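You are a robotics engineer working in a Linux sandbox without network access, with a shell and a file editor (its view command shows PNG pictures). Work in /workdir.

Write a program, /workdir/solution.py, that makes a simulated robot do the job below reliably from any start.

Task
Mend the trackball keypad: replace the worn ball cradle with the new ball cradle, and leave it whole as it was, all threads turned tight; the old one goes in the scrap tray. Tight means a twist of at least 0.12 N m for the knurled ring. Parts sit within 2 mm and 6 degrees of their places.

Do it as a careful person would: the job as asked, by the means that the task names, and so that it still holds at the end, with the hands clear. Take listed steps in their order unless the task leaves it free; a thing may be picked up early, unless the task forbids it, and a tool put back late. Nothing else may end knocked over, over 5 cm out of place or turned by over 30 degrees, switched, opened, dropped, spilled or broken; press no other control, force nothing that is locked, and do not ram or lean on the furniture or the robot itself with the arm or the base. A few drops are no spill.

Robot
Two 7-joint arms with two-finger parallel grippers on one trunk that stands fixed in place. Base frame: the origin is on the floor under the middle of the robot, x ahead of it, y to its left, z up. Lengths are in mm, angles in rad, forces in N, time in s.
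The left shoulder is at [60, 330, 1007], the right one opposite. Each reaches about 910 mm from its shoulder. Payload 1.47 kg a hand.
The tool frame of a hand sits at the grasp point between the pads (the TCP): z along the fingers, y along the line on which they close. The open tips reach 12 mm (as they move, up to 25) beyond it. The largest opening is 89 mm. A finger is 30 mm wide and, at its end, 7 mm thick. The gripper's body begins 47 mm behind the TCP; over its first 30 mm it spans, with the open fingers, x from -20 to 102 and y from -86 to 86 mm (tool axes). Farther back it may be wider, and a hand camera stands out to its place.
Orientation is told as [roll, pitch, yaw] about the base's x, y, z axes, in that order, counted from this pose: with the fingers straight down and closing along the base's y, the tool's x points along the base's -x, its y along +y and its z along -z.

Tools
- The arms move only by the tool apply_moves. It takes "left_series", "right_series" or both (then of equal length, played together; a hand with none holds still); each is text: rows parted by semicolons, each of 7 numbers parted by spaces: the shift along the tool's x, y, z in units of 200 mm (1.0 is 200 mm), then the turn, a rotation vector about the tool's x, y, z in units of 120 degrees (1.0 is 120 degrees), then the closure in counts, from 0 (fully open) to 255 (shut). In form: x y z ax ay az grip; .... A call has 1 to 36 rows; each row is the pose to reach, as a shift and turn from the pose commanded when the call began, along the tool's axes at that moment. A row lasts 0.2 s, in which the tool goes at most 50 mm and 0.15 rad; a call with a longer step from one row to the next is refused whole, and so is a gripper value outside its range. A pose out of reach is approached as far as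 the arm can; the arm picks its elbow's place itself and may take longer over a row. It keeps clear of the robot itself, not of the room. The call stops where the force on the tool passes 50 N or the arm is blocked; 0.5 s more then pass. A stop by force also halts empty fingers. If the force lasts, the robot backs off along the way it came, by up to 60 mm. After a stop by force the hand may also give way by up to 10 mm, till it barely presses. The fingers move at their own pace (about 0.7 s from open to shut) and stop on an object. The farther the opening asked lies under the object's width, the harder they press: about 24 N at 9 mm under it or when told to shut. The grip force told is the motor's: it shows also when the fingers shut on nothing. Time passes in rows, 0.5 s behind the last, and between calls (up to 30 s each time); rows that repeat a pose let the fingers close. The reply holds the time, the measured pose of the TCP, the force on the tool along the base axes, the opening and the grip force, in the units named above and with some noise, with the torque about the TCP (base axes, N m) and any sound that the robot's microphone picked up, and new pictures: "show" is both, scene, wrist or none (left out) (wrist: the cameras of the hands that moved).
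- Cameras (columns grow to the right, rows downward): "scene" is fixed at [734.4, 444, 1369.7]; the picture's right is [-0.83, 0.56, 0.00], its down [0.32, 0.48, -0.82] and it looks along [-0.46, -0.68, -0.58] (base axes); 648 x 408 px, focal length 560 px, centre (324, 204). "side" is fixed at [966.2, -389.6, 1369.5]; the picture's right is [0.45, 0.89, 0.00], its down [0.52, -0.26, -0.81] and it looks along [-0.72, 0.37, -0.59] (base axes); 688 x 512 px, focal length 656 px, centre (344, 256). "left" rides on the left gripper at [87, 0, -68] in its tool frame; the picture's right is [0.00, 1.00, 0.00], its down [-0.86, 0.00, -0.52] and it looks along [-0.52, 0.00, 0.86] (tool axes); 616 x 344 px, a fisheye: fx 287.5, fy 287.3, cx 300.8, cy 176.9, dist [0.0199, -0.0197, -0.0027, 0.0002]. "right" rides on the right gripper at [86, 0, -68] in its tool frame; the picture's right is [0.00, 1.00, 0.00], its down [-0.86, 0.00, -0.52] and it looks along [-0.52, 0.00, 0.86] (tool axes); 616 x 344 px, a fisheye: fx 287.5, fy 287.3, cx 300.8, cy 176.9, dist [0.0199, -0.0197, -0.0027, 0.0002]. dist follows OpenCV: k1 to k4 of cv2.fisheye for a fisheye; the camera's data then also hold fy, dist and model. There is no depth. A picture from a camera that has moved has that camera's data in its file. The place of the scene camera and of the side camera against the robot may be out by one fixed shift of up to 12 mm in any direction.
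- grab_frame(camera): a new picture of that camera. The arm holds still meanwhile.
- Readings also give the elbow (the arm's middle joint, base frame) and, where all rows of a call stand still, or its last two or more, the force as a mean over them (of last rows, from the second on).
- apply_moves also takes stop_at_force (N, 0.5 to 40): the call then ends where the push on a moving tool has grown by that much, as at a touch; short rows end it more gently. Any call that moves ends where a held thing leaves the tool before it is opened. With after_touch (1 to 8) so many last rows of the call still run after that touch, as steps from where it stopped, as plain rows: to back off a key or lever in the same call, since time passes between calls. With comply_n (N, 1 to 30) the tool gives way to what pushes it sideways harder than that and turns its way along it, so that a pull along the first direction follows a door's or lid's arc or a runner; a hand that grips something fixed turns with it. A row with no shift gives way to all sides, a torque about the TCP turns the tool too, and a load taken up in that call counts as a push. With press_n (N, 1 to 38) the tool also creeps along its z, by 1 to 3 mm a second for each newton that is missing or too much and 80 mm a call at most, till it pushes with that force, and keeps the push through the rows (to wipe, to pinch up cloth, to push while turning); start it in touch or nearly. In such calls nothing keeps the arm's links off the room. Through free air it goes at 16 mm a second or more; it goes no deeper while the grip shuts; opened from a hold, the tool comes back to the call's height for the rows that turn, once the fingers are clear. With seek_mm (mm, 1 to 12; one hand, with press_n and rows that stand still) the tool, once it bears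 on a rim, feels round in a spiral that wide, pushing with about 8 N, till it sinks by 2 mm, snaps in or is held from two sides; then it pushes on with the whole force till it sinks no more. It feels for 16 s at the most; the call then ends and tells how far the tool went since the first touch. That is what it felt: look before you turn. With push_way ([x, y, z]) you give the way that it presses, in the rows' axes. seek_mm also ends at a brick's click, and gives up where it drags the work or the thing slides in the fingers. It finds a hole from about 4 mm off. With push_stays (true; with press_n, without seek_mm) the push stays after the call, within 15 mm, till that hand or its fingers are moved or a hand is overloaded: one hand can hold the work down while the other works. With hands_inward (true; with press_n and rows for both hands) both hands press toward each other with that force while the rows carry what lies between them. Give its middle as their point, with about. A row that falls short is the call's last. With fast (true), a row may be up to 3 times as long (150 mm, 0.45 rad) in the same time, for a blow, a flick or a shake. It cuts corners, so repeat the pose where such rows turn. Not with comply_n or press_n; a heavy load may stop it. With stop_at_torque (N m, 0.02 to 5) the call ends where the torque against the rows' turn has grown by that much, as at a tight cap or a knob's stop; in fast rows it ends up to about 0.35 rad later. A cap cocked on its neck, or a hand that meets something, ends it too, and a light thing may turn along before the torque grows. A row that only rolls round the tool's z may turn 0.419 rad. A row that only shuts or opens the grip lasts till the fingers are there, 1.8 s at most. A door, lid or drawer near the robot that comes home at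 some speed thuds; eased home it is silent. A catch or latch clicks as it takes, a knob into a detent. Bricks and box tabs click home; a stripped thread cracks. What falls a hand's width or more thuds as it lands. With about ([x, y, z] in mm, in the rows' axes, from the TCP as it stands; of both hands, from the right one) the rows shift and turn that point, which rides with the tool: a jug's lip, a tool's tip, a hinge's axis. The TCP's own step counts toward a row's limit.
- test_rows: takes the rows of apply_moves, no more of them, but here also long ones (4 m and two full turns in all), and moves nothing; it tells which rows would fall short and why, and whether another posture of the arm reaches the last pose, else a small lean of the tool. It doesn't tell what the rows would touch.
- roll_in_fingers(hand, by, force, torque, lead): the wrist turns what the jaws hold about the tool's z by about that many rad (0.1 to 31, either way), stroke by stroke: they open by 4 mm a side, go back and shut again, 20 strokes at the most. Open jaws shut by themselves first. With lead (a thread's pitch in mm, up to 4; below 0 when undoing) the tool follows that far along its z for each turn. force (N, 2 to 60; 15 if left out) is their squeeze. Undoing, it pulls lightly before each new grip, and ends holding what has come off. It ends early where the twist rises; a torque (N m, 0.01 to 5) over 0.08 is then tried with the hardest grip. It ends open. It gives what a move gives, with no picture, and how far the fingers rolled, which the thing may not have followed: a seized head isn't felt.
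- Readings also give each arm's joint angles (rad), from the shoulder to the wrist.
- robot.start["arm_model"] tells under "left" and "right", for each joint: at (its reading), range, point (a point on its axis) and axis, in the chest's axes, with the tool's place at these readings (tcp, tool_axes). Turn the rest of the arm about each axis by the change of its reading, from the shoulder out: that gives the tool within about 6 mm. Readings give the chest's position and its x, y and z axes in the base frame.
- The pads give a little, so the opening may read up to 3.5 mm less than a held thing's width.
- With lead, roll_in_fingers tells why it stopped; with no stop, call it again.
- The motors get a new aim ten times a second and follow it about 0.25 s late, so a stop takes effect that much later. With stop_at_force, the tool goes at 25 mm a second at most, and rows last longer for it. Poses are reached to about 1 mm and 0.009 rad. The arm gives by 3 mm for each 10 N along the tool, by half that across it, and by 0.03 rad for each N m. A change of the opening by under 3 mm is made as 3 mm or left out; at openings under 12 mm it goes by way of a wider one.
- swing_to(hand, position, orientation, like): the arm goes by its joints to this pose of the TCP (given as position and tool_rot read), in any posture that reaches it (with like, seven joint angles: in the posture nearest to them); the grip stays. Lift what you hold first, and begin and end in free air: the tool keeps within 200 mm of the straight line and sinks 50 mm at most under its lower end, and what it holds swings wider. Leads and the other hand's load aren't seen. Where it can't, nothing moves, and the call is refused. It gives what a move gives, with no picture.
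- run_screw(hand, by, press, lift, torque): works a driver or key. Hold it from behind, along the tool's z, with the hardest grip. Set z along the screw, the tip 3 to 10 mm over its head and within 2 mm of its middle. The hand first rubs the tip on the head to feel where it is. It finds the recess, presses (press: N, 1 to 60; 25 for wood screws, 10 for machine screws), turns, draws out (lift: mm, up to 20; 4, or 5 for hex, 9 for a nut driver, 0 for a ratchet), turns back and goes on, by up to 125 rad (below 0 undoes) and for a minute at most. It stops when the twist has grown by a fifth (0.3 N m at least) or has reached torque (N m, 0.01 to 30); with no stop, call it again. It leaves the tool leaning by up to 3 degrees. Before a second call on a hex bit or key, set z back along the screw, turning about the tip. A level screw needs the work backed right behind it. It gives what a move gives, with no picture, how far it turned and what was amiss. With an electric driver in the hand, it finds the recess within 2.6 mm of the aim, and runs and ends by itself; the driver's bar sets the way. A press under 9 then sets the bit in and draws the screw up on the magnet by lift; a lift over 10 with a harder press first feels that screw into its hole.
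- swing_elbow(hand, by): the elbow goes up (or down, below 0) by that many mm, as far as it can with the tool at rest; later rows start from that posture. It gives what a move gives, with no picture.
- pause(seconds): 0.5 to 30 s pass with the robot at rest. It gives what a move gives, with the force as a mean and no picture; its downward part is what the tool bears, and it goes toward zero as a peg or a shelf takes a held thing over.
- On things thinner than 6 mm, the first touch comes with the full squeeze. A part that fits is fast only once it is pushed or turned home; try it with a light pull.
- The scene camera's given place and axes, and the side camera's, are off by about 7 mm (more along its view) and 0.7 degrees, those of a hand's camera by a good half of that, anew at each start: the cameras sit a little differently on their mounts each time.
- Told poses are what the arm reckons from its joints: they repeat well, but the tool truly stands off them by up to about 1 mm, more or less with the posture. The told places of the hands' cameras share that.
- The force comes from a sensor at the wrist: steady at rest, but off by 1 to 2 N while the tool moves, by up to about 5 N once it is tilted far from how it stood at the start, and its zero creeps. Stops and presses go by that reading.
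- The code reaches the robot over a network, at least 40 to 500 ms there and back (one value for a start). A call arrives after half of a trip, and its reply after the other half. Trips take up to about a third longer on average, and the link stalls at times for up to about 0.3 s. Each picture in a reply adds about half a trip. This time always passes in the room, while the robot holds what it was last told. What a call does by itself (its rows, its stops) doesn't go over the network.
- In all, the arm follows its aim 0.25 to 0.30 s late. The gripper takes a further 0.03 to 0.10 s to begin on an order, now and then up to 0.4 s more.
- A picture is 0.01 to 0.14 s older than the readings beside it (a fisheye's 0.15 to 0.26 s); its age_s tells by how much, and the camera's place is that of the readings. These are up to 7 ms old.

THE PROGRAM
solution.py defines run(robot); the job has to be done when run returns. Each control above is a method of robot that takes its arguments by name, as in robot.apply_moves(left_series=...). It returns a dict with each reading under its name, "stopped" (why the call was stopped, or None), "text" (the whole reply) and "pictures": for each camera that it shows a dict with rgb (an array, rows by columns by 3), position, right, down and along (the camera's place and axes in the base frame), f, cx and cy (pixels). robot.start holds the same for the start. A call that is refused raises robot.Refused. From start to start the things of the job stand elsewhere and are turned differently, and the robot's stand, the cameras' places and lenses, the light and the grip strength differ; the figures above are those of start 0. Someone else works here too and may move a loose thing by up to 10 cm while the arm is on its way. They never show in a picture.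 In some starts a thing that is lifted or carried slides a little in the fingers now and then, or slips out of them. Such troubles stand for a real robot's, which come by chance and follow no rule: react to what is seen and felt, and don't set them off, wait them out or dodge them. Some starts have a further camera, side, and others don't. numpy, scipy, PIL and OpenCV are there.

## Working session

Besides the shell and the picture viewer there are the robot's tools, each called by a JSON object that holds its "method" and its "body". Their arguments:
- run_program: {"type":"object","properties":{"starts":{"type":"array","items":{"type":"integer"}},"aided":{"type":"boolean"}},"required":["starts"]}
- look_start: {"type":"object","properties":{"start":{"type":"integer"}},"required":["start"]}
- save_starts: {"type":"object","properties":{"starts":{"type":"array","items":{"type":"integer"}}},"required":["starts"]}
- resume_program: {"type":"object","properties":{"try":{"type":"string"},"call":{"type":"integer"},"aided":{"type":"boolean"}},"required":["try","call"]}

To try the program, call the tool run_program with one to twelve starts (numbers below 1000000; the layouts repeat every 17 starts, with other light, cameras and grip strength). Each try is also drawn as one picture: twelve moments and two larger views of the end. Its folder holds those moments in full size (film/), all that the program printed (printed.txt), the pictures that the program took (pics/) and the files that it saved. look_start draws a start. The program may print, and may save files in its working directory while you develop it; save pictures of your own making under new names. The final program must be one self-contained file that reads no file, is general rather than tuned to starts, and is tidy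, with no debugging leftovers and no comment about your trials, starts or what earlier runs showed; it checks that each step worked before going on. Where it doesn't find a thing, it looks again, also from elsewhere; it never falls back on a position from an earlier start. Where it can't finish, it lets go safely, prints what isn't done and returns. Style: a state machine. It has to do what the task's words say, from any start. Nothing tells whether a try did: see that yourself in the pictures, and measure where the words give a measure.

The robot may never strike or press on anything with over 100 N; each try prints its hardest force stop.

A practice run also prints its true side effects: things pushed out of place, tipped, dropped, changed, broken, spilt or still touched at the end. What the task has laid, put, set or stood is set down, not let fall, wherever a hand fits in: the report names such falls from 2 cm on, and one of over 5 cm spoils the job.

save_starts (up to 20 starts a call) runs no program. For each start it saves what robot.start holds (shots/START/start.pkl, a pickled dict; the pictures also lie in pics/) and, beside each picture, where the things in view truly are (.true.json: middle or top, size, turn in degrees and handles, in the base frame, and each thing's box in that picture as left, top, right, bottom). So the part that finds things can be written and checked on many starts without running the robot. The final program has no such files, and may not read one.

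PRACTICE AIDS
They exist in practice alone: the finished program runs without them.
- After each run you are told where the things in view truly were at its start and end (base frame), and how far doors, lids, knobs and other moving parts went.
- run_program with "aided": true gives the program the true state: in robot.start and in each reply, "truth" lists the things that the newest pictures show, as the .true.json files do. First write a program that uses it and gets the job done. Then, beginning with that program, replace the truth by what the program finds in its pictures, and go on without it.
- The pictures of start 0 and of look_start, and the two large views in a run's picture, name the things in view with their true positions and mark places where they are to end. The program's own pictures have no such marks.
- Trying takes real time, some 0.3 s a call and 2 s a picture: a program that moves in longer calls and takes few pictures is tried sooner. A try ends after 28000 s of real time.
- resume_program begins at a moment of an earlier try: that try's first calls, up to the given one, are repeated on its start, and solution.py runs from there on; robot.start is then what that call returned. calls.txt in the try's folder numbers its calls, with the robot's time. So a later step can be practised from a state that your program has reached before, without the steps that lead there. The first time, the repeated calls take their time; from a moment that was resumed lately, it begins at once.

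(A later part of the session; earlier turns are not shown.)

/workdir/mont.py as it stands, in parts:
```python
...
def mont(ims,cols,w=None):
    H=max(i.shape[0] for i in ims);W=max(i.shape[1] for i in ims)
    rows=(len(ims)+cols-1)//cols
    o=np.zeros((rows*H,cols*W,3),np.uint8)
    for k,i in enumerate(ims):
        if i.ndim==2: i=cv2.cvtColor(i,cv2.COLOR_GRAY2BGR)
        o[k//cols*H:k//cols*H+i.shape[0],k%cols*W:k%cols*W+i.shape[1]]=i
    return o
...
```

{"method": "run_program", "body": {"starts": [400,401,402,403,404,405], "aided": false}}

```text
start 400: the program ran to its end; ended at 624 s after 360 calls; force stops 0; side effects: none; picture: runs/046_start400/film.png
truly, at the start (base frame, mm): trackball keypad middle [549.0, 80.0, 814.0], turned -95.0 degrees; ball cradle middle [436.0, 25.0, 808.0], turned 98.0 degrees; tracking ball middle [532.0, 22.0, 844.0], turned -95.0 degrees; ball collar middle [532.0, 22.0, 838.0], turned -95.0 degrees; knurled ring middle [532.0, 22.0, 825.0], turned -95.0 degrees; scrap tray inside top [435.0, 255.0, 804.0], turned -90.0 degrees; scrap tray middle [435.0, 255.0, 809.0], turned -90.0 degrees; electric screwdriver middle [495.0, 357.0, 808.0], turned -10.0 degrees; parts dish middle [530.0, -95.0, 809.0], turned -90.0 degrees; dummy spring middle [435.0, -295.0, 814.0], turned -90.0 degrees; switch opener lever middle [701.0, 60.0, 1016.0], turned to 60.0 degrees (shut 60.0, open 0.0); water jug middle [500.0, 540.0, 884.0], turned 90.0 degrees; contact leaf middle [535.0, -331.0, 819.0], turned -90.0 degrees; giant switch housing middle [435.0, -375.0, 812.0], turned -87.0 degrees; rechargeable battery middle [720.0, 234.0, 811.0], turned -90.0 degrees; keyboard switch middle [670.0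, -159.0, 812.0], turned -84.0 degrees
truly, at the end (base frame, mm): trackball keypad middle [549.0, 80.0, 814.0], turned -95.0 degrees; ball cradle middle [532.0, 22.0, 830.0], turned 25.0 degrees; tracking ball middle [532.0, 22.0, 844.0], turned -108.0 degrees; ball collar middle [532.0, 22.0, 838.0], turned -95.0 degrees; knurled ring middle [532.0, 22.0, 825.0], turned 39.0 degrees; worn ball cradle middle [437.0, 254.0, 812.0], turned -116.0 degrees; scrap tray inside top [435.0, 255.0, 804.0], turned -90.0 degrees; water jug middle [500.0, 540.0, 884.0], turned 90.0 degrees; giant switch housing middle [435.0, -375.0, 812.0], turned -87.0 degrees; lamp plinth middle [490.0, -490.0, 810.0], turned -90.0 degrees; electric screwdriver middle [495.0, 357.0, 808.0], turned -10.0 degrees; dummy spring middle [435.0, -295.0, 814.0], turned -90.0 degrees; light module middle [535.0, -381.0, 819.0], turned -90.0 degrees; contact leaf middle [535.0, -331.0, 819.0], turned -90.0 degrees; slotted holder middle [535.0, -355.0, 806.0], turned -90.0 degrees; scrap tray middle [435.0, 255.0, 809.0], turned -90.0 degrees
truly, parts that move: switch opener lever turns from 60 (shut) to 0 (open) degrees: 60 at the start, 60 to 60 on the way, 60 at the end
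The ring is tight at 0.21 N m.
The keypad is mended, and the worn cradle is in the scrap tray.

start 401: the program ran to its end; ended at 673 s after 348 calls; force stops 0; side effects: none; picture: runs/046_start401/film.png
truly, at the start (base frame, mm): trackball keypad middle [502.0, 42.0, 814.0], turned -67.0 degrees; ball cradle middle [435.0, -131.0, 808.0], turned 167.0 degrees; tracking ball middle [514.0, -18.0, 844.0], turned -67.0 degrees; ball collar middle [514.0, -18.0, 838.0], turned -67.0 degrees; knurled ring middle [514.0, -18.0, 825.0], turned -67.0 degrees; scrap tray inside top [435.0, 205.0, 804.0], turned -90.0 degrees; scrap tray middle [435.0, 205.0, 809.0], turned -90.0 degrees; electric screwdriver middle [495.0, 307.0, 808.0], turned -10.0 degrees; parts dish middle [530.0, -145.0, 809.0], turned -90.0 degrees; dummy spring middle [435.0, -345.0, 814.0], turned -90.0 degrees; switch opener lever middle [701.0, 10.0, 1016.0], turned to 60.0 degrees (shut 60.0, open 0.0); water jug middle [500.0, 490.0, 884.0], turned 90.0 degrees; contact leaf middle [535.0, -381.0, 819.0], turned -90.0 degrees; giant switch housing middle [435.0, -425.0, 812.0], turned -87.0 degrees; slotted holder middle [535.0, -405.0, 806.0], turned -90.0 degrees
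truly, at the end (base frame, mm): trackball keypad middle [502.0, 42.0, 814.0], turned -67.0 degrees; ball cradle middle [514.0, -18.0, 830.0], turned 172.0 degrees; tracking ball middle [514.0, -18.0, 844.0], turned -73.0 degrees; ball collar middle [514.0, -17.0, 838.0], turned -67.0 degrees; knurled ring middle [514.0, -18.0, 825.0], turned 134.0 degrees; worn ball cradle middle [436.0, 205.0, 812.0], turned -86.0 degrees; scrap tray inside top [435.0, 205.0, 804.0], turned -90.0 degrees; water jug middle [500.0, 490.0, 884.0], turned 90.0 degrees; giant switch housing middle [435.0, -425.0, 812.0], turned -87.0 degrees; dummy spring middle [435.0, -345.0, 814.0], turned -90.0 degrees; lamp plinth middle [490.0, -540.0, 810.0], turned -90.0 degrees; light module middle [535.0, -431.0, 819.0], turned -90.0 degrees; contact leaf middle [535.0, -381.0, 819.0], turned -90.0 degrees; electric screwdriver middle [495.0, 307.0, 808.0], turned -10.0 degrees; slotted holder middle [535.0, -405.0, 806.0], turned -90.0 degrees; scrap tray middle [435.0, 205.0, 809.0], turned -90.0 degrees
truly, parts that move: switch opener lever turns from 60 (shut) to 0 (open) degrees: 60 at the start, 60 to 60 on the way, 60 at the end
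The ring is tight at 0.21 N m.
The keypad is mended, and the worn cradle is in the scrap tray.

start 402: the program ran to its end; ended at 601 s after 378 calls; force stops 0; side effects: none; picture: runs/046_start402/film.png
truly, at the start (base frame, mm): trackball keypad middle [610.0, -31.0, 814.0], turned -67.0 degrees; ball cradle middle [510.0, -223.0, 808.0], turned 147.0 degrees; tracking ball middle [622.0, -91.0, 844.0], turned -67.0 degrees; ball collar middle [622.0, -91.0, 838.0], turned -67.0 degrees; knurled ring middle [622.0, -91.0, 825.0], turned -67.0 degrees; scrap tray inside top [535.0, 155.0, 804.0], turned -90.0 degrees; scrap tray middle [535.0, 155.0, 809.0], turned -90.0 degrees; electric screwdriver middle [595.0, 257.0, 808.0], turned -10.0 degrees; dummy spring middle [535.0, -395.0, 814.0], turned -90.0 degrees; parts dish middle [630.0, -195.0, 809.0], turned -90.0 degrees; water jug middle [600.0, 440.0, 884.0], turned 90.0 degrees
truly, at the end (base frame, mm): trackball keypad middle [609.0, -31.0, 814.0], turned -67.0 degrees; ball cradle middle [621.0, -91.0, 830.0], turned 170.0 degrees; tracking ball middle [621.0, -91.0, 844.0], turned -68.0 degrees; ball collar middle [621.0, -91.0, 838.0], turned -67.0 degrees; knurled ring middle [621.0, -91.0, 825.0], turned 59.0 degrees; worn ball cradle middle [536.0, 156.0, 812.0], turned -75.0 degrees; scrap tray inside top [535.0, 155.0, 804.0], turned -90.0 degrees; water jug middle [600.0, 440.0, 884.0], turned 90.0 degrees; giant switch housing middle [535.0, -475.0, 812.0], turned -87.0 degrees; dummy spring middle [535.0, -395.0, 814.0], turned -90.0 degrees; lamp plinth middle [590.0, -590.0, 810.0], turned -90.0 degrees; light module middle [635.0, -481.0, 819.0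], turned -90.0 degrees; contact leaf middle [635.0, -431.0, 819.0], turned -90.0 degrees
truly, parts that move: switch opener lever turns from 60 (shut) to 0 (open) degrees: 60 at the start, 60 to 60 on the way, 60 at the end
insert: the new ball cradle has slid in the fingers
The ring is tight at 0.20 N m.
The keypad is mended, and the worn cradle is in the scrap tray.

start 403: the program ran to its end; ended at 556 s after 353 calls; force stops 0; side effects: none; picture: runs/046_start403/film.png
truly, at the start (base frame, mm): trackball keypad middle [532.0, 43.0, 814.0], turned -86.0 degrees; ball cradle middle [417.0, 56.0, 808.0], turned 164.0 degrees; tracking ball middle [524.0, -18.0, 844.0], turned -86.0 degrees; ball collar middle [524.0, -18.0, 838.0], turned -86.0 degrees; knurled ring middle [524.0, -18.0, 825.0], turned -86.0 degrees; scrap tray inside top [485.0, 205.0, 804.0], turned -90.0 degrees; scrap tray middle [485.0, 205.0, 809.0], turned -90.0 degrees; parts dish middle [580.0, -145.0, 809.0], turned -90.0 degrees; dummy spring middle [485.0, -345.0, 814.0], turned -90.0 degrees; electric screwdriver middle [545.0, 307.0, 808.0], turned -10.0 degrees; switch opener lever middle [751.0, 10.0, 1016.0], turned to 60.0 degrees (shut 60.0, open 0.0); giant switch housing middle [485.0, -425.0, 812.0], turned -87.0 degrees; contact leaf middle [585.0, -381.0, 819.0], turned -90.0 degrees; water jug middle [550.0, 490.0, 884.0], turned 90.0 degrees
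truly, at the end (base frame, mm): trackball keypad middle [532.0, 43.0, 814.0], turned -86.0 degrees; ball cradle middle [524.0, -17.0, 830.0], turned 154.0 degrees; tracking ball middle [524.0, -17.0, 844.0], turned -91.0 degrees; ball collar middle [524.0, -17.0, 838.0], turned -86.0 degrees; knurled ring middle [524.0, -17.0, 825.0], turned 36.0 degrees; worn ball cradle middle [486.0, 205.0, 812.0], turned -106.0 degrees; scrap tray inside top [485.0, 205.0, 804.0], turned -90.0 degrees; water jug middle [550.0, 490.0, 884.0], turned 90.0 degrees; giant switch housing middle [485.0, -425.0, 812.0], turned -87.0 degrees; dummy spring middle [485.0, -345.0, 814.0], turned -90.0 degrees; lamp plinth middle [540.0, -540.0, 810.0], turned -90.0 degrees; light module middle [585.0, -431.0, 819.0], turned -90.0 degrees; electric screwdriver middle [545.0, 307.0, 808.0], turned -10.0 degrees; contact leaf middle [585.0, -381.0, 819.0], turned -90.0 degrees; slotted holder middle [585.0, -405.0, 806.0], turned -90.0 degrees; scrap tray middle [485.0, 205.0, 809.0], turned -90.0 degrees
truly, parts that move: switch opener lever turns from 60 (shut) to 0 (open) degrees: 60 at the start, 60 to 60 on the way, 60 at the end
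The ring is tight at 0.21 N m.
The keypad is mended, and the worn cradle is in the scrap tray.

start 404: the program ran to its end; ended at 625 s after 360 calls; force stops 0; side effects: none; picture: runs/046_start404/film.png
truly, at the start (base frame, mm): trackball keypad middle [580.0, -59.0, 814.0], turned -89.0 degrees; ball cradle middle [603.0, -215.0, 808.0], turned -175.0 degrees; tracking ball middle [570.0, -120.0, 844.0], turned -89.0 degrees; ball collar middle [570.0, -120.0, 838.0], turned -89.0 degrees; knurled ring middle [570.0, -120.0, 825.0], turned -89.0 degrees; scrap tray inside top [585.0, 105.0, 804.0], turned -90.0 degrees; scrap tray middle [585.0, 105.0, 809.0], turned -90.0 degrees; electric screwdriver middle [645.0, 207.0, 808.0], turned -10.0 degrees
truly, at the end (base frame, mm): trackball keypad middle [580.0, -60.0, 814.0], turned -89.0 degrees; ball cradle middle [569.0, -120.0, 830.0], turned 151.0 degrees; tracking ball middle [569.0, -120.0, 844.0], turned -90.0 degrees; ball collar middle [569.0, -119.0, 838.0], turned -88.0 degrees; knurled ring middle [569.0, -120.0, 825.0], turned -38.0 degrees; worn ball cradle middle [587.0, 105.0, 812.0], turned -98.0 degrees; scrap tray inside top [585.0, 105.0, 804.0], turned -90.0 degrees; dummy spring middle [585.0, -445.0, 814.0], turned -90.0 degrees; giant switch housing middle [585.0, -525.0, 812.0], turned -87.0 degrees; water jug middle [650.0, 390.0, 884.0], turned 90.0 degrees
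truly, parts that move: switch opener lever turns from 60 (shut) to 0 (open) degrees: 60 at the start, 60 to 60 on the way, 60 at the end
The ring is tight at 0.21 N m.
The keypad is mended, and the worn cradle is in the scrap tray.

start 405: the program ran to its end; ended at 700 s after 466 calls; force stops 0; side effects: none; picture: runs/046_start405/film.png
truly, at the start (base frame, mm): trackball keypad middle [696.0, 68.0, 814.0], turned -88.0 degrees; ball cradle middle [599.0, -18.0, 808.0], turned -90.0 degrees; tracking ball middle [686.0, 8.0, 844.0], turned -88.0 degrees; ball collar middle [686.0, 8.0, 838.0], turned -88.0 degrees; knurled ring middle [686.0, 8.0, 825.0], turned -88.0 degrees; scrap tray inside top [585.0, 205.0, 804.0], turned -90.0 degrees; scrap tray middle [585.0, 205.0, 809.0], turned -90.0 degrees; dummy spring middle [585.0, -345.0, 814.0], turned -90.0 degrees; electric screwdriver middle [645.0, 307.0, 808.0], turned -10.0 degrees
truly, at the end (base frame, mm): trackball keypad middle [696.0, 68.0, 814.0], turned -88.0 degrees; ball cradle middle [685.0, 8.0, 830.0], turned -89.0 degrees; tracking ball middle [685.0, 8.0, 844.0], turned -91.0 degrees; ball collar middle [685.0, 8.0, 838.0], turned -89.0 degrees; knurled ring middle [685.0, 8.0, 825.0], turned 23.0 degrees; worn ball cradle middle [586.0, 205.0, 812.0], turned -74.0 degrees; scrap tray inside top [585.0, 205.0, 804.0], turned -90.0 degrees; giant switch housing middle [585.0, -425.0, 812.0], turned -87.0 degrees; water jug middle [650.0, 490.0, 884.0], turned 90.0 degrees; dummy spring middle [585.0, -345.0, 814.0], turned -90.0 degrees
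truly, parts that move: switch opener lever turns from 60 (shut) to 0 (open) degrees: 60 at the start, 60 to 60 on the way, 60 at the end
The ring is tight at 0.21 N m.
The keypad is mended, and the worn cradle is in the scrap tray.
```

View /workdir/runs/046_start402/film.png

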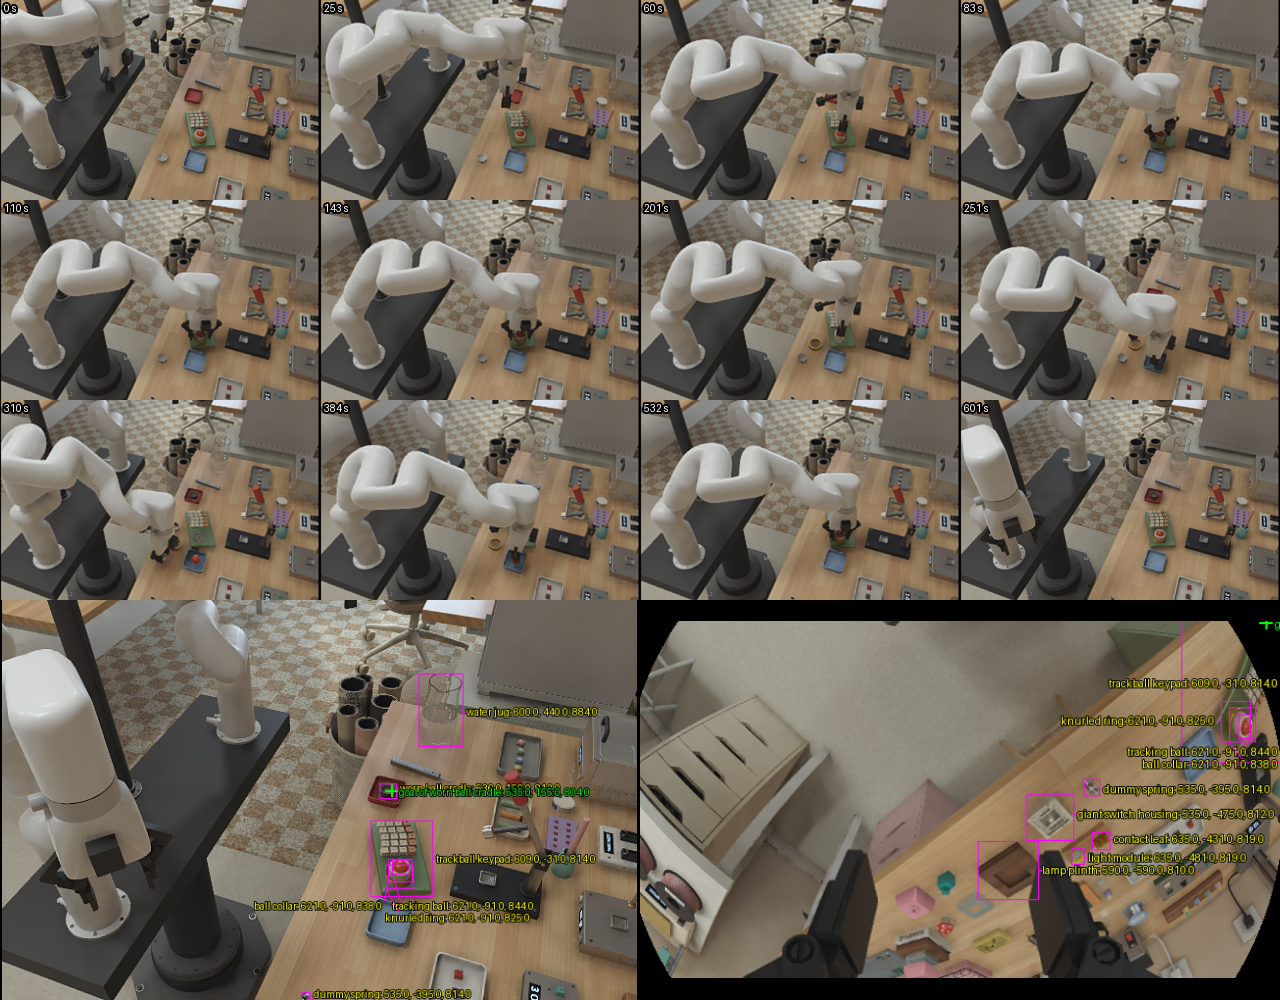

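{"method": "run_program", "body": {"starts": [406,407,408,409,410,411], "aided": false}}

```text
start 406: the program ran to its end; ended at 652 s after 433 calls; force stops 0; side effects: none; picture: runs/047_start406/film.png
truly, at the start (base frame, mm): trackball keypad middle [677.0, 95.0, 814.0], turned -81.0 degrees; ball cradle middle [601.0, -138.0, 808.0], turned -58.0 degrees; tracking ball middle [675.0, 34.0, 844.0], turned -81.0 degrees; ball collar middle [675.0, 34.0, 838.0], turned -81.0 degrees; knurled ring middle [675.0, 34.0, 825.0], turned -81.0 degrees; scrap tray inside top [585.0, 255.0, 804.0], turned -90.0 degrees; dummy spring middle [585.0, -295.0, 814.0], turned -90.0 degrees; parts dish middle [680.0, -95.0, 809.0], turned -90.0 degrees; giant switch housing middle [585.0, -375.0, 812.0], turned -87.0 degrees; scrap tray middle [585.0, 255.0, 809.0], turned -90.0 degrees; contact leaf middle [685.0, -331.0, 819.0], turned -90.0 degrees; slotted holder middle [685.0, -355.0, 806.0], turned -90.0 degrees; light module middle [685.0, -381.0, 819.0], turned -90.0 degrees; electric screwdriver middle [645.0, 357.0, 808.0], turned -10.0 degrees
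truly, at the end (base frame, mm): trackball keypad middle [676.0, 92.0, 814.0], turned -82.0 degrees; ball cradle middle [673.0, 32.0, 830.0], turned -81.0 degrees; tracking ball middle [673.0, 32.0, 844.0], turned -87.0 degrees; ball collar middle [673.0, 31.0, 838.0], turned -81.0 degrees; knurled ring middle [673.0, 31.0, 825.0], turned -49.0 degrees; worn ball cradle middle [586.0, 255.0, 812.0], turned -65.0 degrees; scrap tray inside top [585.0, 255.0, 804.0], turned -90.0 degrees; giant switch housing middle [585.0, -375.0, 812.0], turned -87.0 degrees; water jug middle [650.0, 540.0, 884.0], turned 90.0 degrees; dummy spring middle [585.0, -295.0, 814.0], turned -90.0 degrees
truly, parts that move: switch opener lever turns from 60 (shut) to 0 (open) degrees: 60 at the start, 60 to 60 on the way, 60 at the end
The ring is tight at 0.21 N m.
The keypad is mended, and the worn cradle is in the scrap tray.

start 407: the program ran to its end; ended at 654 s after 366 calls; force stops 0; side effects: none; picture: runs/047_start407/film.png
truly, at the start (base frame, mm): trackball keypad middle [495.0, -31.0, 814.0], turned -95.0 degrees; ball cradle middle [443.0, -173.0, 808.0], turned -43.0 degrees; tracking ball middle [478.0, -90.0, 844.0], turned -95.0 degrees; ball collar middle [478.0, -90.0, 838.0], turned -95.0 degrees; knurled ring middle [478.0, -90.0, 825.0], turned -95.0 degrees; scrap tray inside top [485.0, 155.0, 804.0], turned -90.0 degrees; scrap tray middle [485.0, 155.0, 809.0], turned -90.0 degrees; electric screwdriver middle [545.0, 257.0, 808.0], turned -10.0 degrees; dummy spring middle [485.0, -395.0, 814.0], turned -90.0 degrees; switch opener lever middle [751.0, -40.0, 1016.0], turned to 60.0 degrees (shut 60.0, open 0.0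); parts dish middle [580.0, -195.0, 809.0], turned -90.0 degrees; giant switch housing middle [485.0, -475.0, 812.0], turned -87.0 degrees
truly, at the end (base frame, mm): trackball keypad middle [495.0, -31.0, 814.0], turned -95.0 degrees; ball cradle middle [479.0, -90.0, 830.0], turned -93.0 degrees; tracking ball middle [479.0, -90.0, 844.0], turned -95.0 degrees; ball collar middle [479.0, -90.0, 838.0], turned -100.0 degrees; knurled ring middle [478.0, -90.0, 825.0], turned 32.0 degrees; worn ball cradle middle [487.0, 155.0, 812.0], turned -110.0 degrees; scrap tray inside top [485.0, 155.0, 804.0], turned -90.0 degrees; water jug middle [550.0, 440.0, 884.0], turned 90.0 degrees; giant switch housing middle [485.0, -475.0, 812.0], turned -87.0 degrees; dummy spring middle [485.0, -395.0, 814.0], turned -90.0 degrees; lamp plinth middle [540.0, -590.0, 810.0], turned -90.0 degrees; light module middle [585.0, -481.0, 819.0], turned -90.0 degrees; contact leaf middle [585.0, -431.0, 819.0], turned -90.0 degrees; slotted holder middle [585.0, -455.0, 806.0], turned -90.0 degrees; electric screwdriver middle [545.0, 257.0, 808.0], turned -10.0 degrees
truly, parts that move: switch opener lever turns from 60 (shut) to 0 (open) degrees: 60 at the start, 60 to 60 on the way, 60 at the end
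fetch: a thing has been moved
The ring is tight at 0.20 N m.
The keypad is mended, and the worn cradle is in the scrap tray.

start 408: the program ran to its end; ended at 698 s after 366 calls; force stops 0; side effects: none; picture: runs/047_start408/film.png
truly, at the start (base frame, mm): trackball keypad middle [493.0, -129.0, 814.0], turned -102.0 degrees; ball cradle middle [619.0, -103.0, 808.0], turned -157.0 degrees; tracking ball middle [468.0, -185.0, 844.0], turned -102.0 degrees; ball collar middle [468.0, -185.0, 838.0], turned -102.0 degrees; knurled ring middle [468.0, -185.0, 825.0], turned -102.0 degrees; scrap tray inside top [485.0, 55.0, 804.0], turned -90.0 degrees; parts dish middle [580.0, -295.0, 809.0], turned -90.0 degrees; scrap tray middle [485.0, 55.0, 809.0], turned -90.0 degrees; dummy spring middle [485.0, -495.0, 814.0], turned -90.0 degrees; electric screwdriver middle [545.0, 157.0, 808.0], turned -10.0 degrees; switch opener lever middle [751.0, -140.0, 1016.0], turned to 60.0 degrees (shut 60.0, open 0.0); contact leaf middle [585.0, -531.0, 819.0], turned -90.0 degrees; water jug middle [550.0, 340.0, 884.0], turned 90.0 degrees; keyboard switch middle [720.0, -359.0, 812.0], turned -84.0 degrees; giant switch housing middle [485.0, -575.0, 812.0], turned -87.0 degrees; keyboard switch middle [721.0, -395.0, 812.0], turned -89.0 degrees
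truly, at the end (base frame, mm): trackball keypad middle [493.0, -129.0, 814.0], turned -102.0 degrees; ball cradle middle [470.0, -185.0, 830.0], turned 137.0 degrees; tracking ball middle [470.0, -185.0, 844.0], turned -101.0 degrees; ball collar middle [470.0, -185.0, 838.0], turned -96.0 degrees; knurled ring middle [469.0, -185.0, 825.0], turned 25.0 degrees; worn ball cradle middle [487.0, 54.0, 812.0], turned -105.0 degrees; scrap tray inside top [485.0, 55.0, 804.0], turned -90.0 degrees; dummy spring middle [485.0, -495.0, 814.0], turned -90.0 degrees; giant switch housing middle [485.0, -575.0, 812.0], turned -87.0 degrees; water jug middle [550.0, 340.0, 884.0], turned 90.0 degrees; contact leaf middle [585.0, -531.0, 819.0], turned -90.0 degrees; light module middle [585.0, -581.0, 819.0], turned -90.0 degrees; slotted holder middle [585.0, -555.0, 806.0], turned -90.0 degrees; lamp plinth middle [540.0, -690.0, 810.0], turned -90.0 degrees
truly, parts that move: switch opener lever turns from 60 (shut) to 0 (open) degrees: 60 at the start, 60 to 60 on the way, 60 at the end; switch force tester start button slides from 0 (shut) to 2 (open) mm: -0 at the start, -0 to -0 on the way, -0 at the end
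fetch: a thing has been moved
The ring is tight at 0.20 N m.
The keypad is mended, and the worn cradle is in the scrap tray.

start 409: the program ran to its end; ended at 653 s after 389 calls; force stops 0; side effects: none; picture: runs/047_start409/film.png
truly, at the start (base frame, mm): trackball keypad middle [585.0, -13.0, 814.0], turned -74.0 degrees; ball cradle middle [450.0, -310.0, 808.0], turned 62.0 degrees; tracking ball middle [590.0, -74.0, 844.0], turned -74.0 degrees; ball collar middle [590.0, -74.0, 838.0], turned -74.0 degrees; knurled ring middle [590.0, -74.0, 825.0], turned -74.0 degrees; scrap tray inside top [444.0, 30.0, 804.0], turned 88.0 degrees; scrap tray middle [444.0, 30.0, 809.0], turned 88.0 degrees; dummy spring middle [485.0, -395.0, 814.0], turned -90.0 degrees; electric screwdriver middle [545.0, 257.0, 808.0], turned -10.0 degrees; parts dish middle [580.0, -195.0, 809.0], turned -90.0 degrees; giant switch housing middle [485.0, -475.0, 812.0], turned -87.0 degrees; contact leaf middle [585.0, -431.0, 819.0], turned -90.0 degrees; switch opener lever middle [751.0, -40.0, 1016.0], turned to 60.0 degrees (shut 60.0, open 0.0); slotted holder middle [585.0, -455.0, 806.0], turned -90.0 degrees; light module middle [585.0, -481.0, 819.0], turned -90.0 degrees; water jug middle [550.0, 440.0, 884.0], turned 90.0 degrees
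truly, at the end (base frame, mm): trackball keypad middle [584.0, -14.0, 814.0], turned -74.0 degrees; ball cradle middle [588.0, -74.0, 830.0], turned 45.0 degrees; tracking ball middle [588.0, -74.0, 844.0], turned -74.0 degrees; ball collar middle [588.0, -74.0, 838.0], turned -74.0 degrees; knurled ring middle [588.0, -75.0, 825.0], turned 50.0 degrees; worn ball cradle middle [446.0, 31.0, 812.0], turned -85.0 degrees; scrap tray inside top [444.0, 30.0, 804.0], turned 88.0 degrees; water jug middle [550.0, 440.0, 884.0], turned 90.0 degrees; giant switch housing middle [485.0, -475.0, 812.0], turned -87.0 degrees; dummy spring middle [485.0, -395.0, 814.0], turned -90.0 degrees; lamp plinth middle [540.0, -590.0, 810.0], turned -90.0 degrees; light module middle [585.0, -481.0, 819.0], turned -90.0 degrees; contact leaf middle [585.0, -431.0, 819.0], turned -90.0 degrees; slotted holder middle [585.0, -455.0, 806.0], turned -90.0 degrees; electric screwdriver middle [545.0, 257.0, 808.0], turned -10.0 degrees
truly, parts that move: switch opener lever turns from 60 (shut) to 0 (open) degrees: 60 at the start, 60 to 60 on the way, 60 at the end
insert: the knurled ring has slid in the fingers
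The ring is tight at 0.22 N m.
The keypad is mended, and the worn cradle is in the scrap tray.

start 410: the program ran to its end; ended at 634 s after 350 calls; force stops 0; side effects: none; picture: runs/047_start410/film.png
truly, at the start (base frame, mm): trackball keypad middle [515.0, 32.0, 814.0], turned -107.0 degrees; ball cradle middle [415.0, -167.0, 808.0], turned 87.0 degrees; tracking ball middle [486.0, -22.0, 844.0], turned -107.0 degrees; ball collar middle [486.0, -22.0, 838.0], turned -107.0 degrees; knurled ring middle [486.0, -22.0, 825.0], turned -107.0 degrees; scrap tray inside top [435.0, 205.0, 804.0], turned -90.0 degrees; parts dish middle [530.0, -145.0, 809.0], turned -90.0 degrees; scrap tray middle [435.0, 205.0, 809.0], turned -90.0 degrees; dummy spring middle [435.0, -345.0, 814.0], turned -90.0 degrees; electric screwdriver middle [495.0, 307.0, 808.0], turned -10.0 degrees; contact leaf middle [535.0, -381.0, 819.0], turned -90.0 degrees; switch opener lever middle [701.0, 10.0, 1016.0], turned to 60.0 degrees (shut 60.0, open 0.0); keyboard switch middle [670.0, -209.0, 812.0], turned -84.0 degrees; giant switch housing middle [435.0, -425.0, 812.0], turned -87.0 degrees; keyboard switch middle [671.0, -245.0, 812.0], turned -89.0 degrees; slotted holder middle [535.0, -405.0, 806.0], turned -90.0 degrees
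truly, at the end (base frame, mm): trackball keypad middle [514.0, 31.0, 814.0], turned -107.0 degrees; ball cradle middle [485.0, -23.0, 830.0], turned 132.0 degrees; tracking ball middle [485.0, -23.0, 844.0], turned -114.0 degrees; ball collar middle [485.0, -22.0, 838.0], turned -106.0 degrees; knurled ring middle [485.0, -23.0, 825.0], turned 96.0 degrees; worn ball cradle middle [435.0, 205.0, 812.0], turned -128.0 degrees; scrap tray inside top [435.0, 205.0, 804.0], turned -90.0 degrees; water jug middle [500.0, 490.0, 884.0], turned 90.0 degrees; giant switch housing middle [435.0, -425.0, 812.0], turned -87.0 degrees; dummy spring middle [435.0, -345.0, 814.0], turned -90.0 degrees; lamp plinth middle [490.0, -540.0, 810.0], turned -90.0 degrees; light module middle [535.0, -431.0, 819.0], turned -90.0 degrees; contact leaf middle [535.0, -381.0, 819.0], turned -90.0 degrees; electric screwdriver middle [495.0, 307.0, 808.0], turned -10.0 degrees; slotted holder middle [535.0, -405.0, 806.0], turned -90.0 degrees; scrap tray middle [435.0, 205.0, 809.0], turned -90.0 degrees
truly, parts that move: switch opener lever turns from 60 (shut) to 0 (open) degrees: 60 at the start, 60 to 60 on the way, 60 at the end
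The ring is tight at 0.20 N m.
The keypad is mended, and the worn cradle is in the scrap tray.

start 411: the program ran to its end; ended at 545 s after 348 calls; force stops 0; side effects: none; picture: runs/047_start411/film.png
truly, at the start (base frame, mm): trackball keypad middle [643.0, -25.0, 814.0], turned -91.0 degrees; ball cradle middle [683.0, -288.0, 808.0], turned 39.0 degrees; tracking ball middle [630.0, -85.0, 844.0], turned -91.0 degrees; ball collar middle [630.0, -85.0, 838.0], turned -91.0 degrees; knurled ring middle [630.0, -85.0, 825.0], turned -91.0 degrees; scrap tray inside top [585.0, 155.0, 804.0], turned -90.0 degrees; scrap tray middle [585.0, 155.0, 809.0], turned -90.0 degrees; dummy spring middle [585.0, -395.0, 814.0], turned -90.0 degrees; electric screwdriver middle [645.0, 257.0, 808.0], turned -10.0 degrees; parts dish middle [680.0, -195.0, 809.0], turned -90.0 degrees; giant switch housing middle [585.0, -475.0, 812.0], turned -87.0 degrees; water jug middle [650.0, 440.0, 884.0], turned 90.0 degrees; contact leaf middle [685.0, -431.0, 819.0], turned -90.0 degrees; slotted holder middle [685.0, -455.0, 806.0], turned -90.0 degrees; light module middle [685.0, -481.0, 819.0], turned -90.0 degrees; keyboard switch middle [820.0, -259.0, 812.0], turned -84.0 degrees
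truly, at the end (base frame, mm): trackball keypad middle [643.0, -26.0, 814.0], turned -91.0 degrees; ball cradle middle [630.0, -85.0, 830.0], turned 29.0 degrees; tracking ball middle [630.0, -85.0, 844.0], turned -91.0 degrees; ball collar middle [630.0, -86.0, 838.0], turned -92.0 degrees; knurled ring middle [630.0, -86.0, 825.0], turned 36.0 degrees; worn ball cradle middle [585.0, 154.0, 812.0], turned -100.0 degrees; scrap tray inside top [585.0, 155.0, 804.0], turned -90.0 degrees; giant switch housing middle [585.0, -475.0, 812.0], turned -87.0 degrees; dummy spring middle [585.0, -395.0, 814.0], turned -90.0 degrees; water jug middle [650.0, 440.0, 884.0], turned 90.0 degrees
truly, parts that move: switch opener lever turns from 60 (shut) to 0 (open) degrees: 60 at the start, 60 to 60 on the way, 60 at the end
The ring is tight at 0.22 N m.
The keypad is mended, and the worn cradle is in the scrap tray.
```

```bash
cd /workdir && ls runs/047_start408 && ls runs/047_start408/pics | grep png | tr '\n' ' ' && ls runs/047_start408/film && cat mont.py | head -30; cat show.py | head -30
```

```text
calls.txt
film
film.png
pics
printed.txt
solution.py
000_left.png 000_right.png 000_scene.png 000_side.png 009_right.png 013_right.png 016_right.png 020_right.png 023_right.png 033_right.png 036_right.png 040_right.png 043_right.png 047_right.png 051_right.png 054_right.png 058_right.png 062_right.png 066_right.png 135_right.png 144_right.png 149_right.png 152_right.png 161_right.png 170_right.png 174_right.png 183_right.png 192_right.png 196_right.png 205_right.png 214_right.png 220_right.png 224_right.png 229_right.png 237_right.png 245_right.png 249_right.png 254_right.png 258_right.png 267_right.png 274_right.png 278_right.png 283_right.png 287_right.png 293_right.png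 297_right.png 301_right.png 305_right.png 314_right.png 321_right.png 325_right.png 329_right.png 332_right.png 340_right.png 349_right.png 352_right.png 410_right.png 413_right.png 00_0s.png
01_25s.png
02_63s.png
03_88s.png
04_118s.png
05_171s.png
06_215s.png
07_302s.png
08_379s.png
09_470s.png
10_649s.png
11_698s.png
import sys,cv2,numpy as np
def mont(ims,cols,w=None):
    H=max(i.shape[0] for i in ims);W=max(i.shape[1] for i in ims)
    rows=(len(ims)+cols-1)//cols
    o=np.zeros((rows*H,cols*W,3),np.uint8)
    for k,i in enumerate(ims):
        if i.ndim==2: i=cv2.cvtColor(i,cv2.COLOR_GRAY2BGR)
        o[k//cols*H:k//cols*H+i.shape[0],k%cols*W:k%cols*W+i.shape[1]]=i
    return o
if __name__=='__main__':
    out=sys.argv[1];cols=int(sys.argv[2]);sc=float(sys.argv[3])
    ims=[]
    for f in sys.argv[4:]:
        i=cv2.resize(cv2.imread(f),None,fx=sc,fy=sc,interpolation=cv2.INTER_AREA if sc<1 else cv2.INTER_CUBIC)
        cv2.putText(i,f[-34:],(3,12),0,.4,(0,255,255),1);ims.append(i)
    cv2.imwrite(out,mont(ims,cols))
import pickle,sys,cv2,re
from mont import mont
ps=pickle.load(open(sys.argv[1]+'/pics.pkl','rb'))
pat=sys.argv[2];cols=int(sys.argv[3]);sc=float(sys.argv[4])
roi=list(map(int,sys.argv[5].split(','))) if len(sys.argv)>5 else None
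ims=[]
for k,p in enumerate(ps):
    if re.search(pat,f"{k}:{p['cam']}:{p['tag']}"):
        i=p['rgb'][:,:,::-1]
        if roi: i=i[roi[1]:roi[3],roi[0]:roi[2]]
        i=cv2.resize(i,None,fx=sc,fy=sc,interpolation=cv2.INTER_AREA if sc<1 else cv2.INTER_CUBIC).copy()
        cv2.putText(i,f"{k}:{p['cam']}:{p['tag']}",(3,12),0,.45,(0,255,255),1);ims.append(i)
cv2.imwrite('v/a.png',mont(ims,cols))
```

```bash
cd /workdir && python3 - <<'E'
import cv2
from mont import mont
ims=[]
for n in ('066','170','174','283','301','305','321','410'):
    i=cv2.imread(f'runs/047_start408/pics/{n}_right.png')[60:280,190:410]
    i=cv2.resize(i,None,fx=1.7,fy=1.7,interpolation=cv2.INTER_CUBIC)
    cv2.putText(i,n,(3,14),0,.5,(0,255,255),1); ims.append(i)
cv2.imwrite('v/a.png',mont(ims,4))
E
```

```text
(no output)
```

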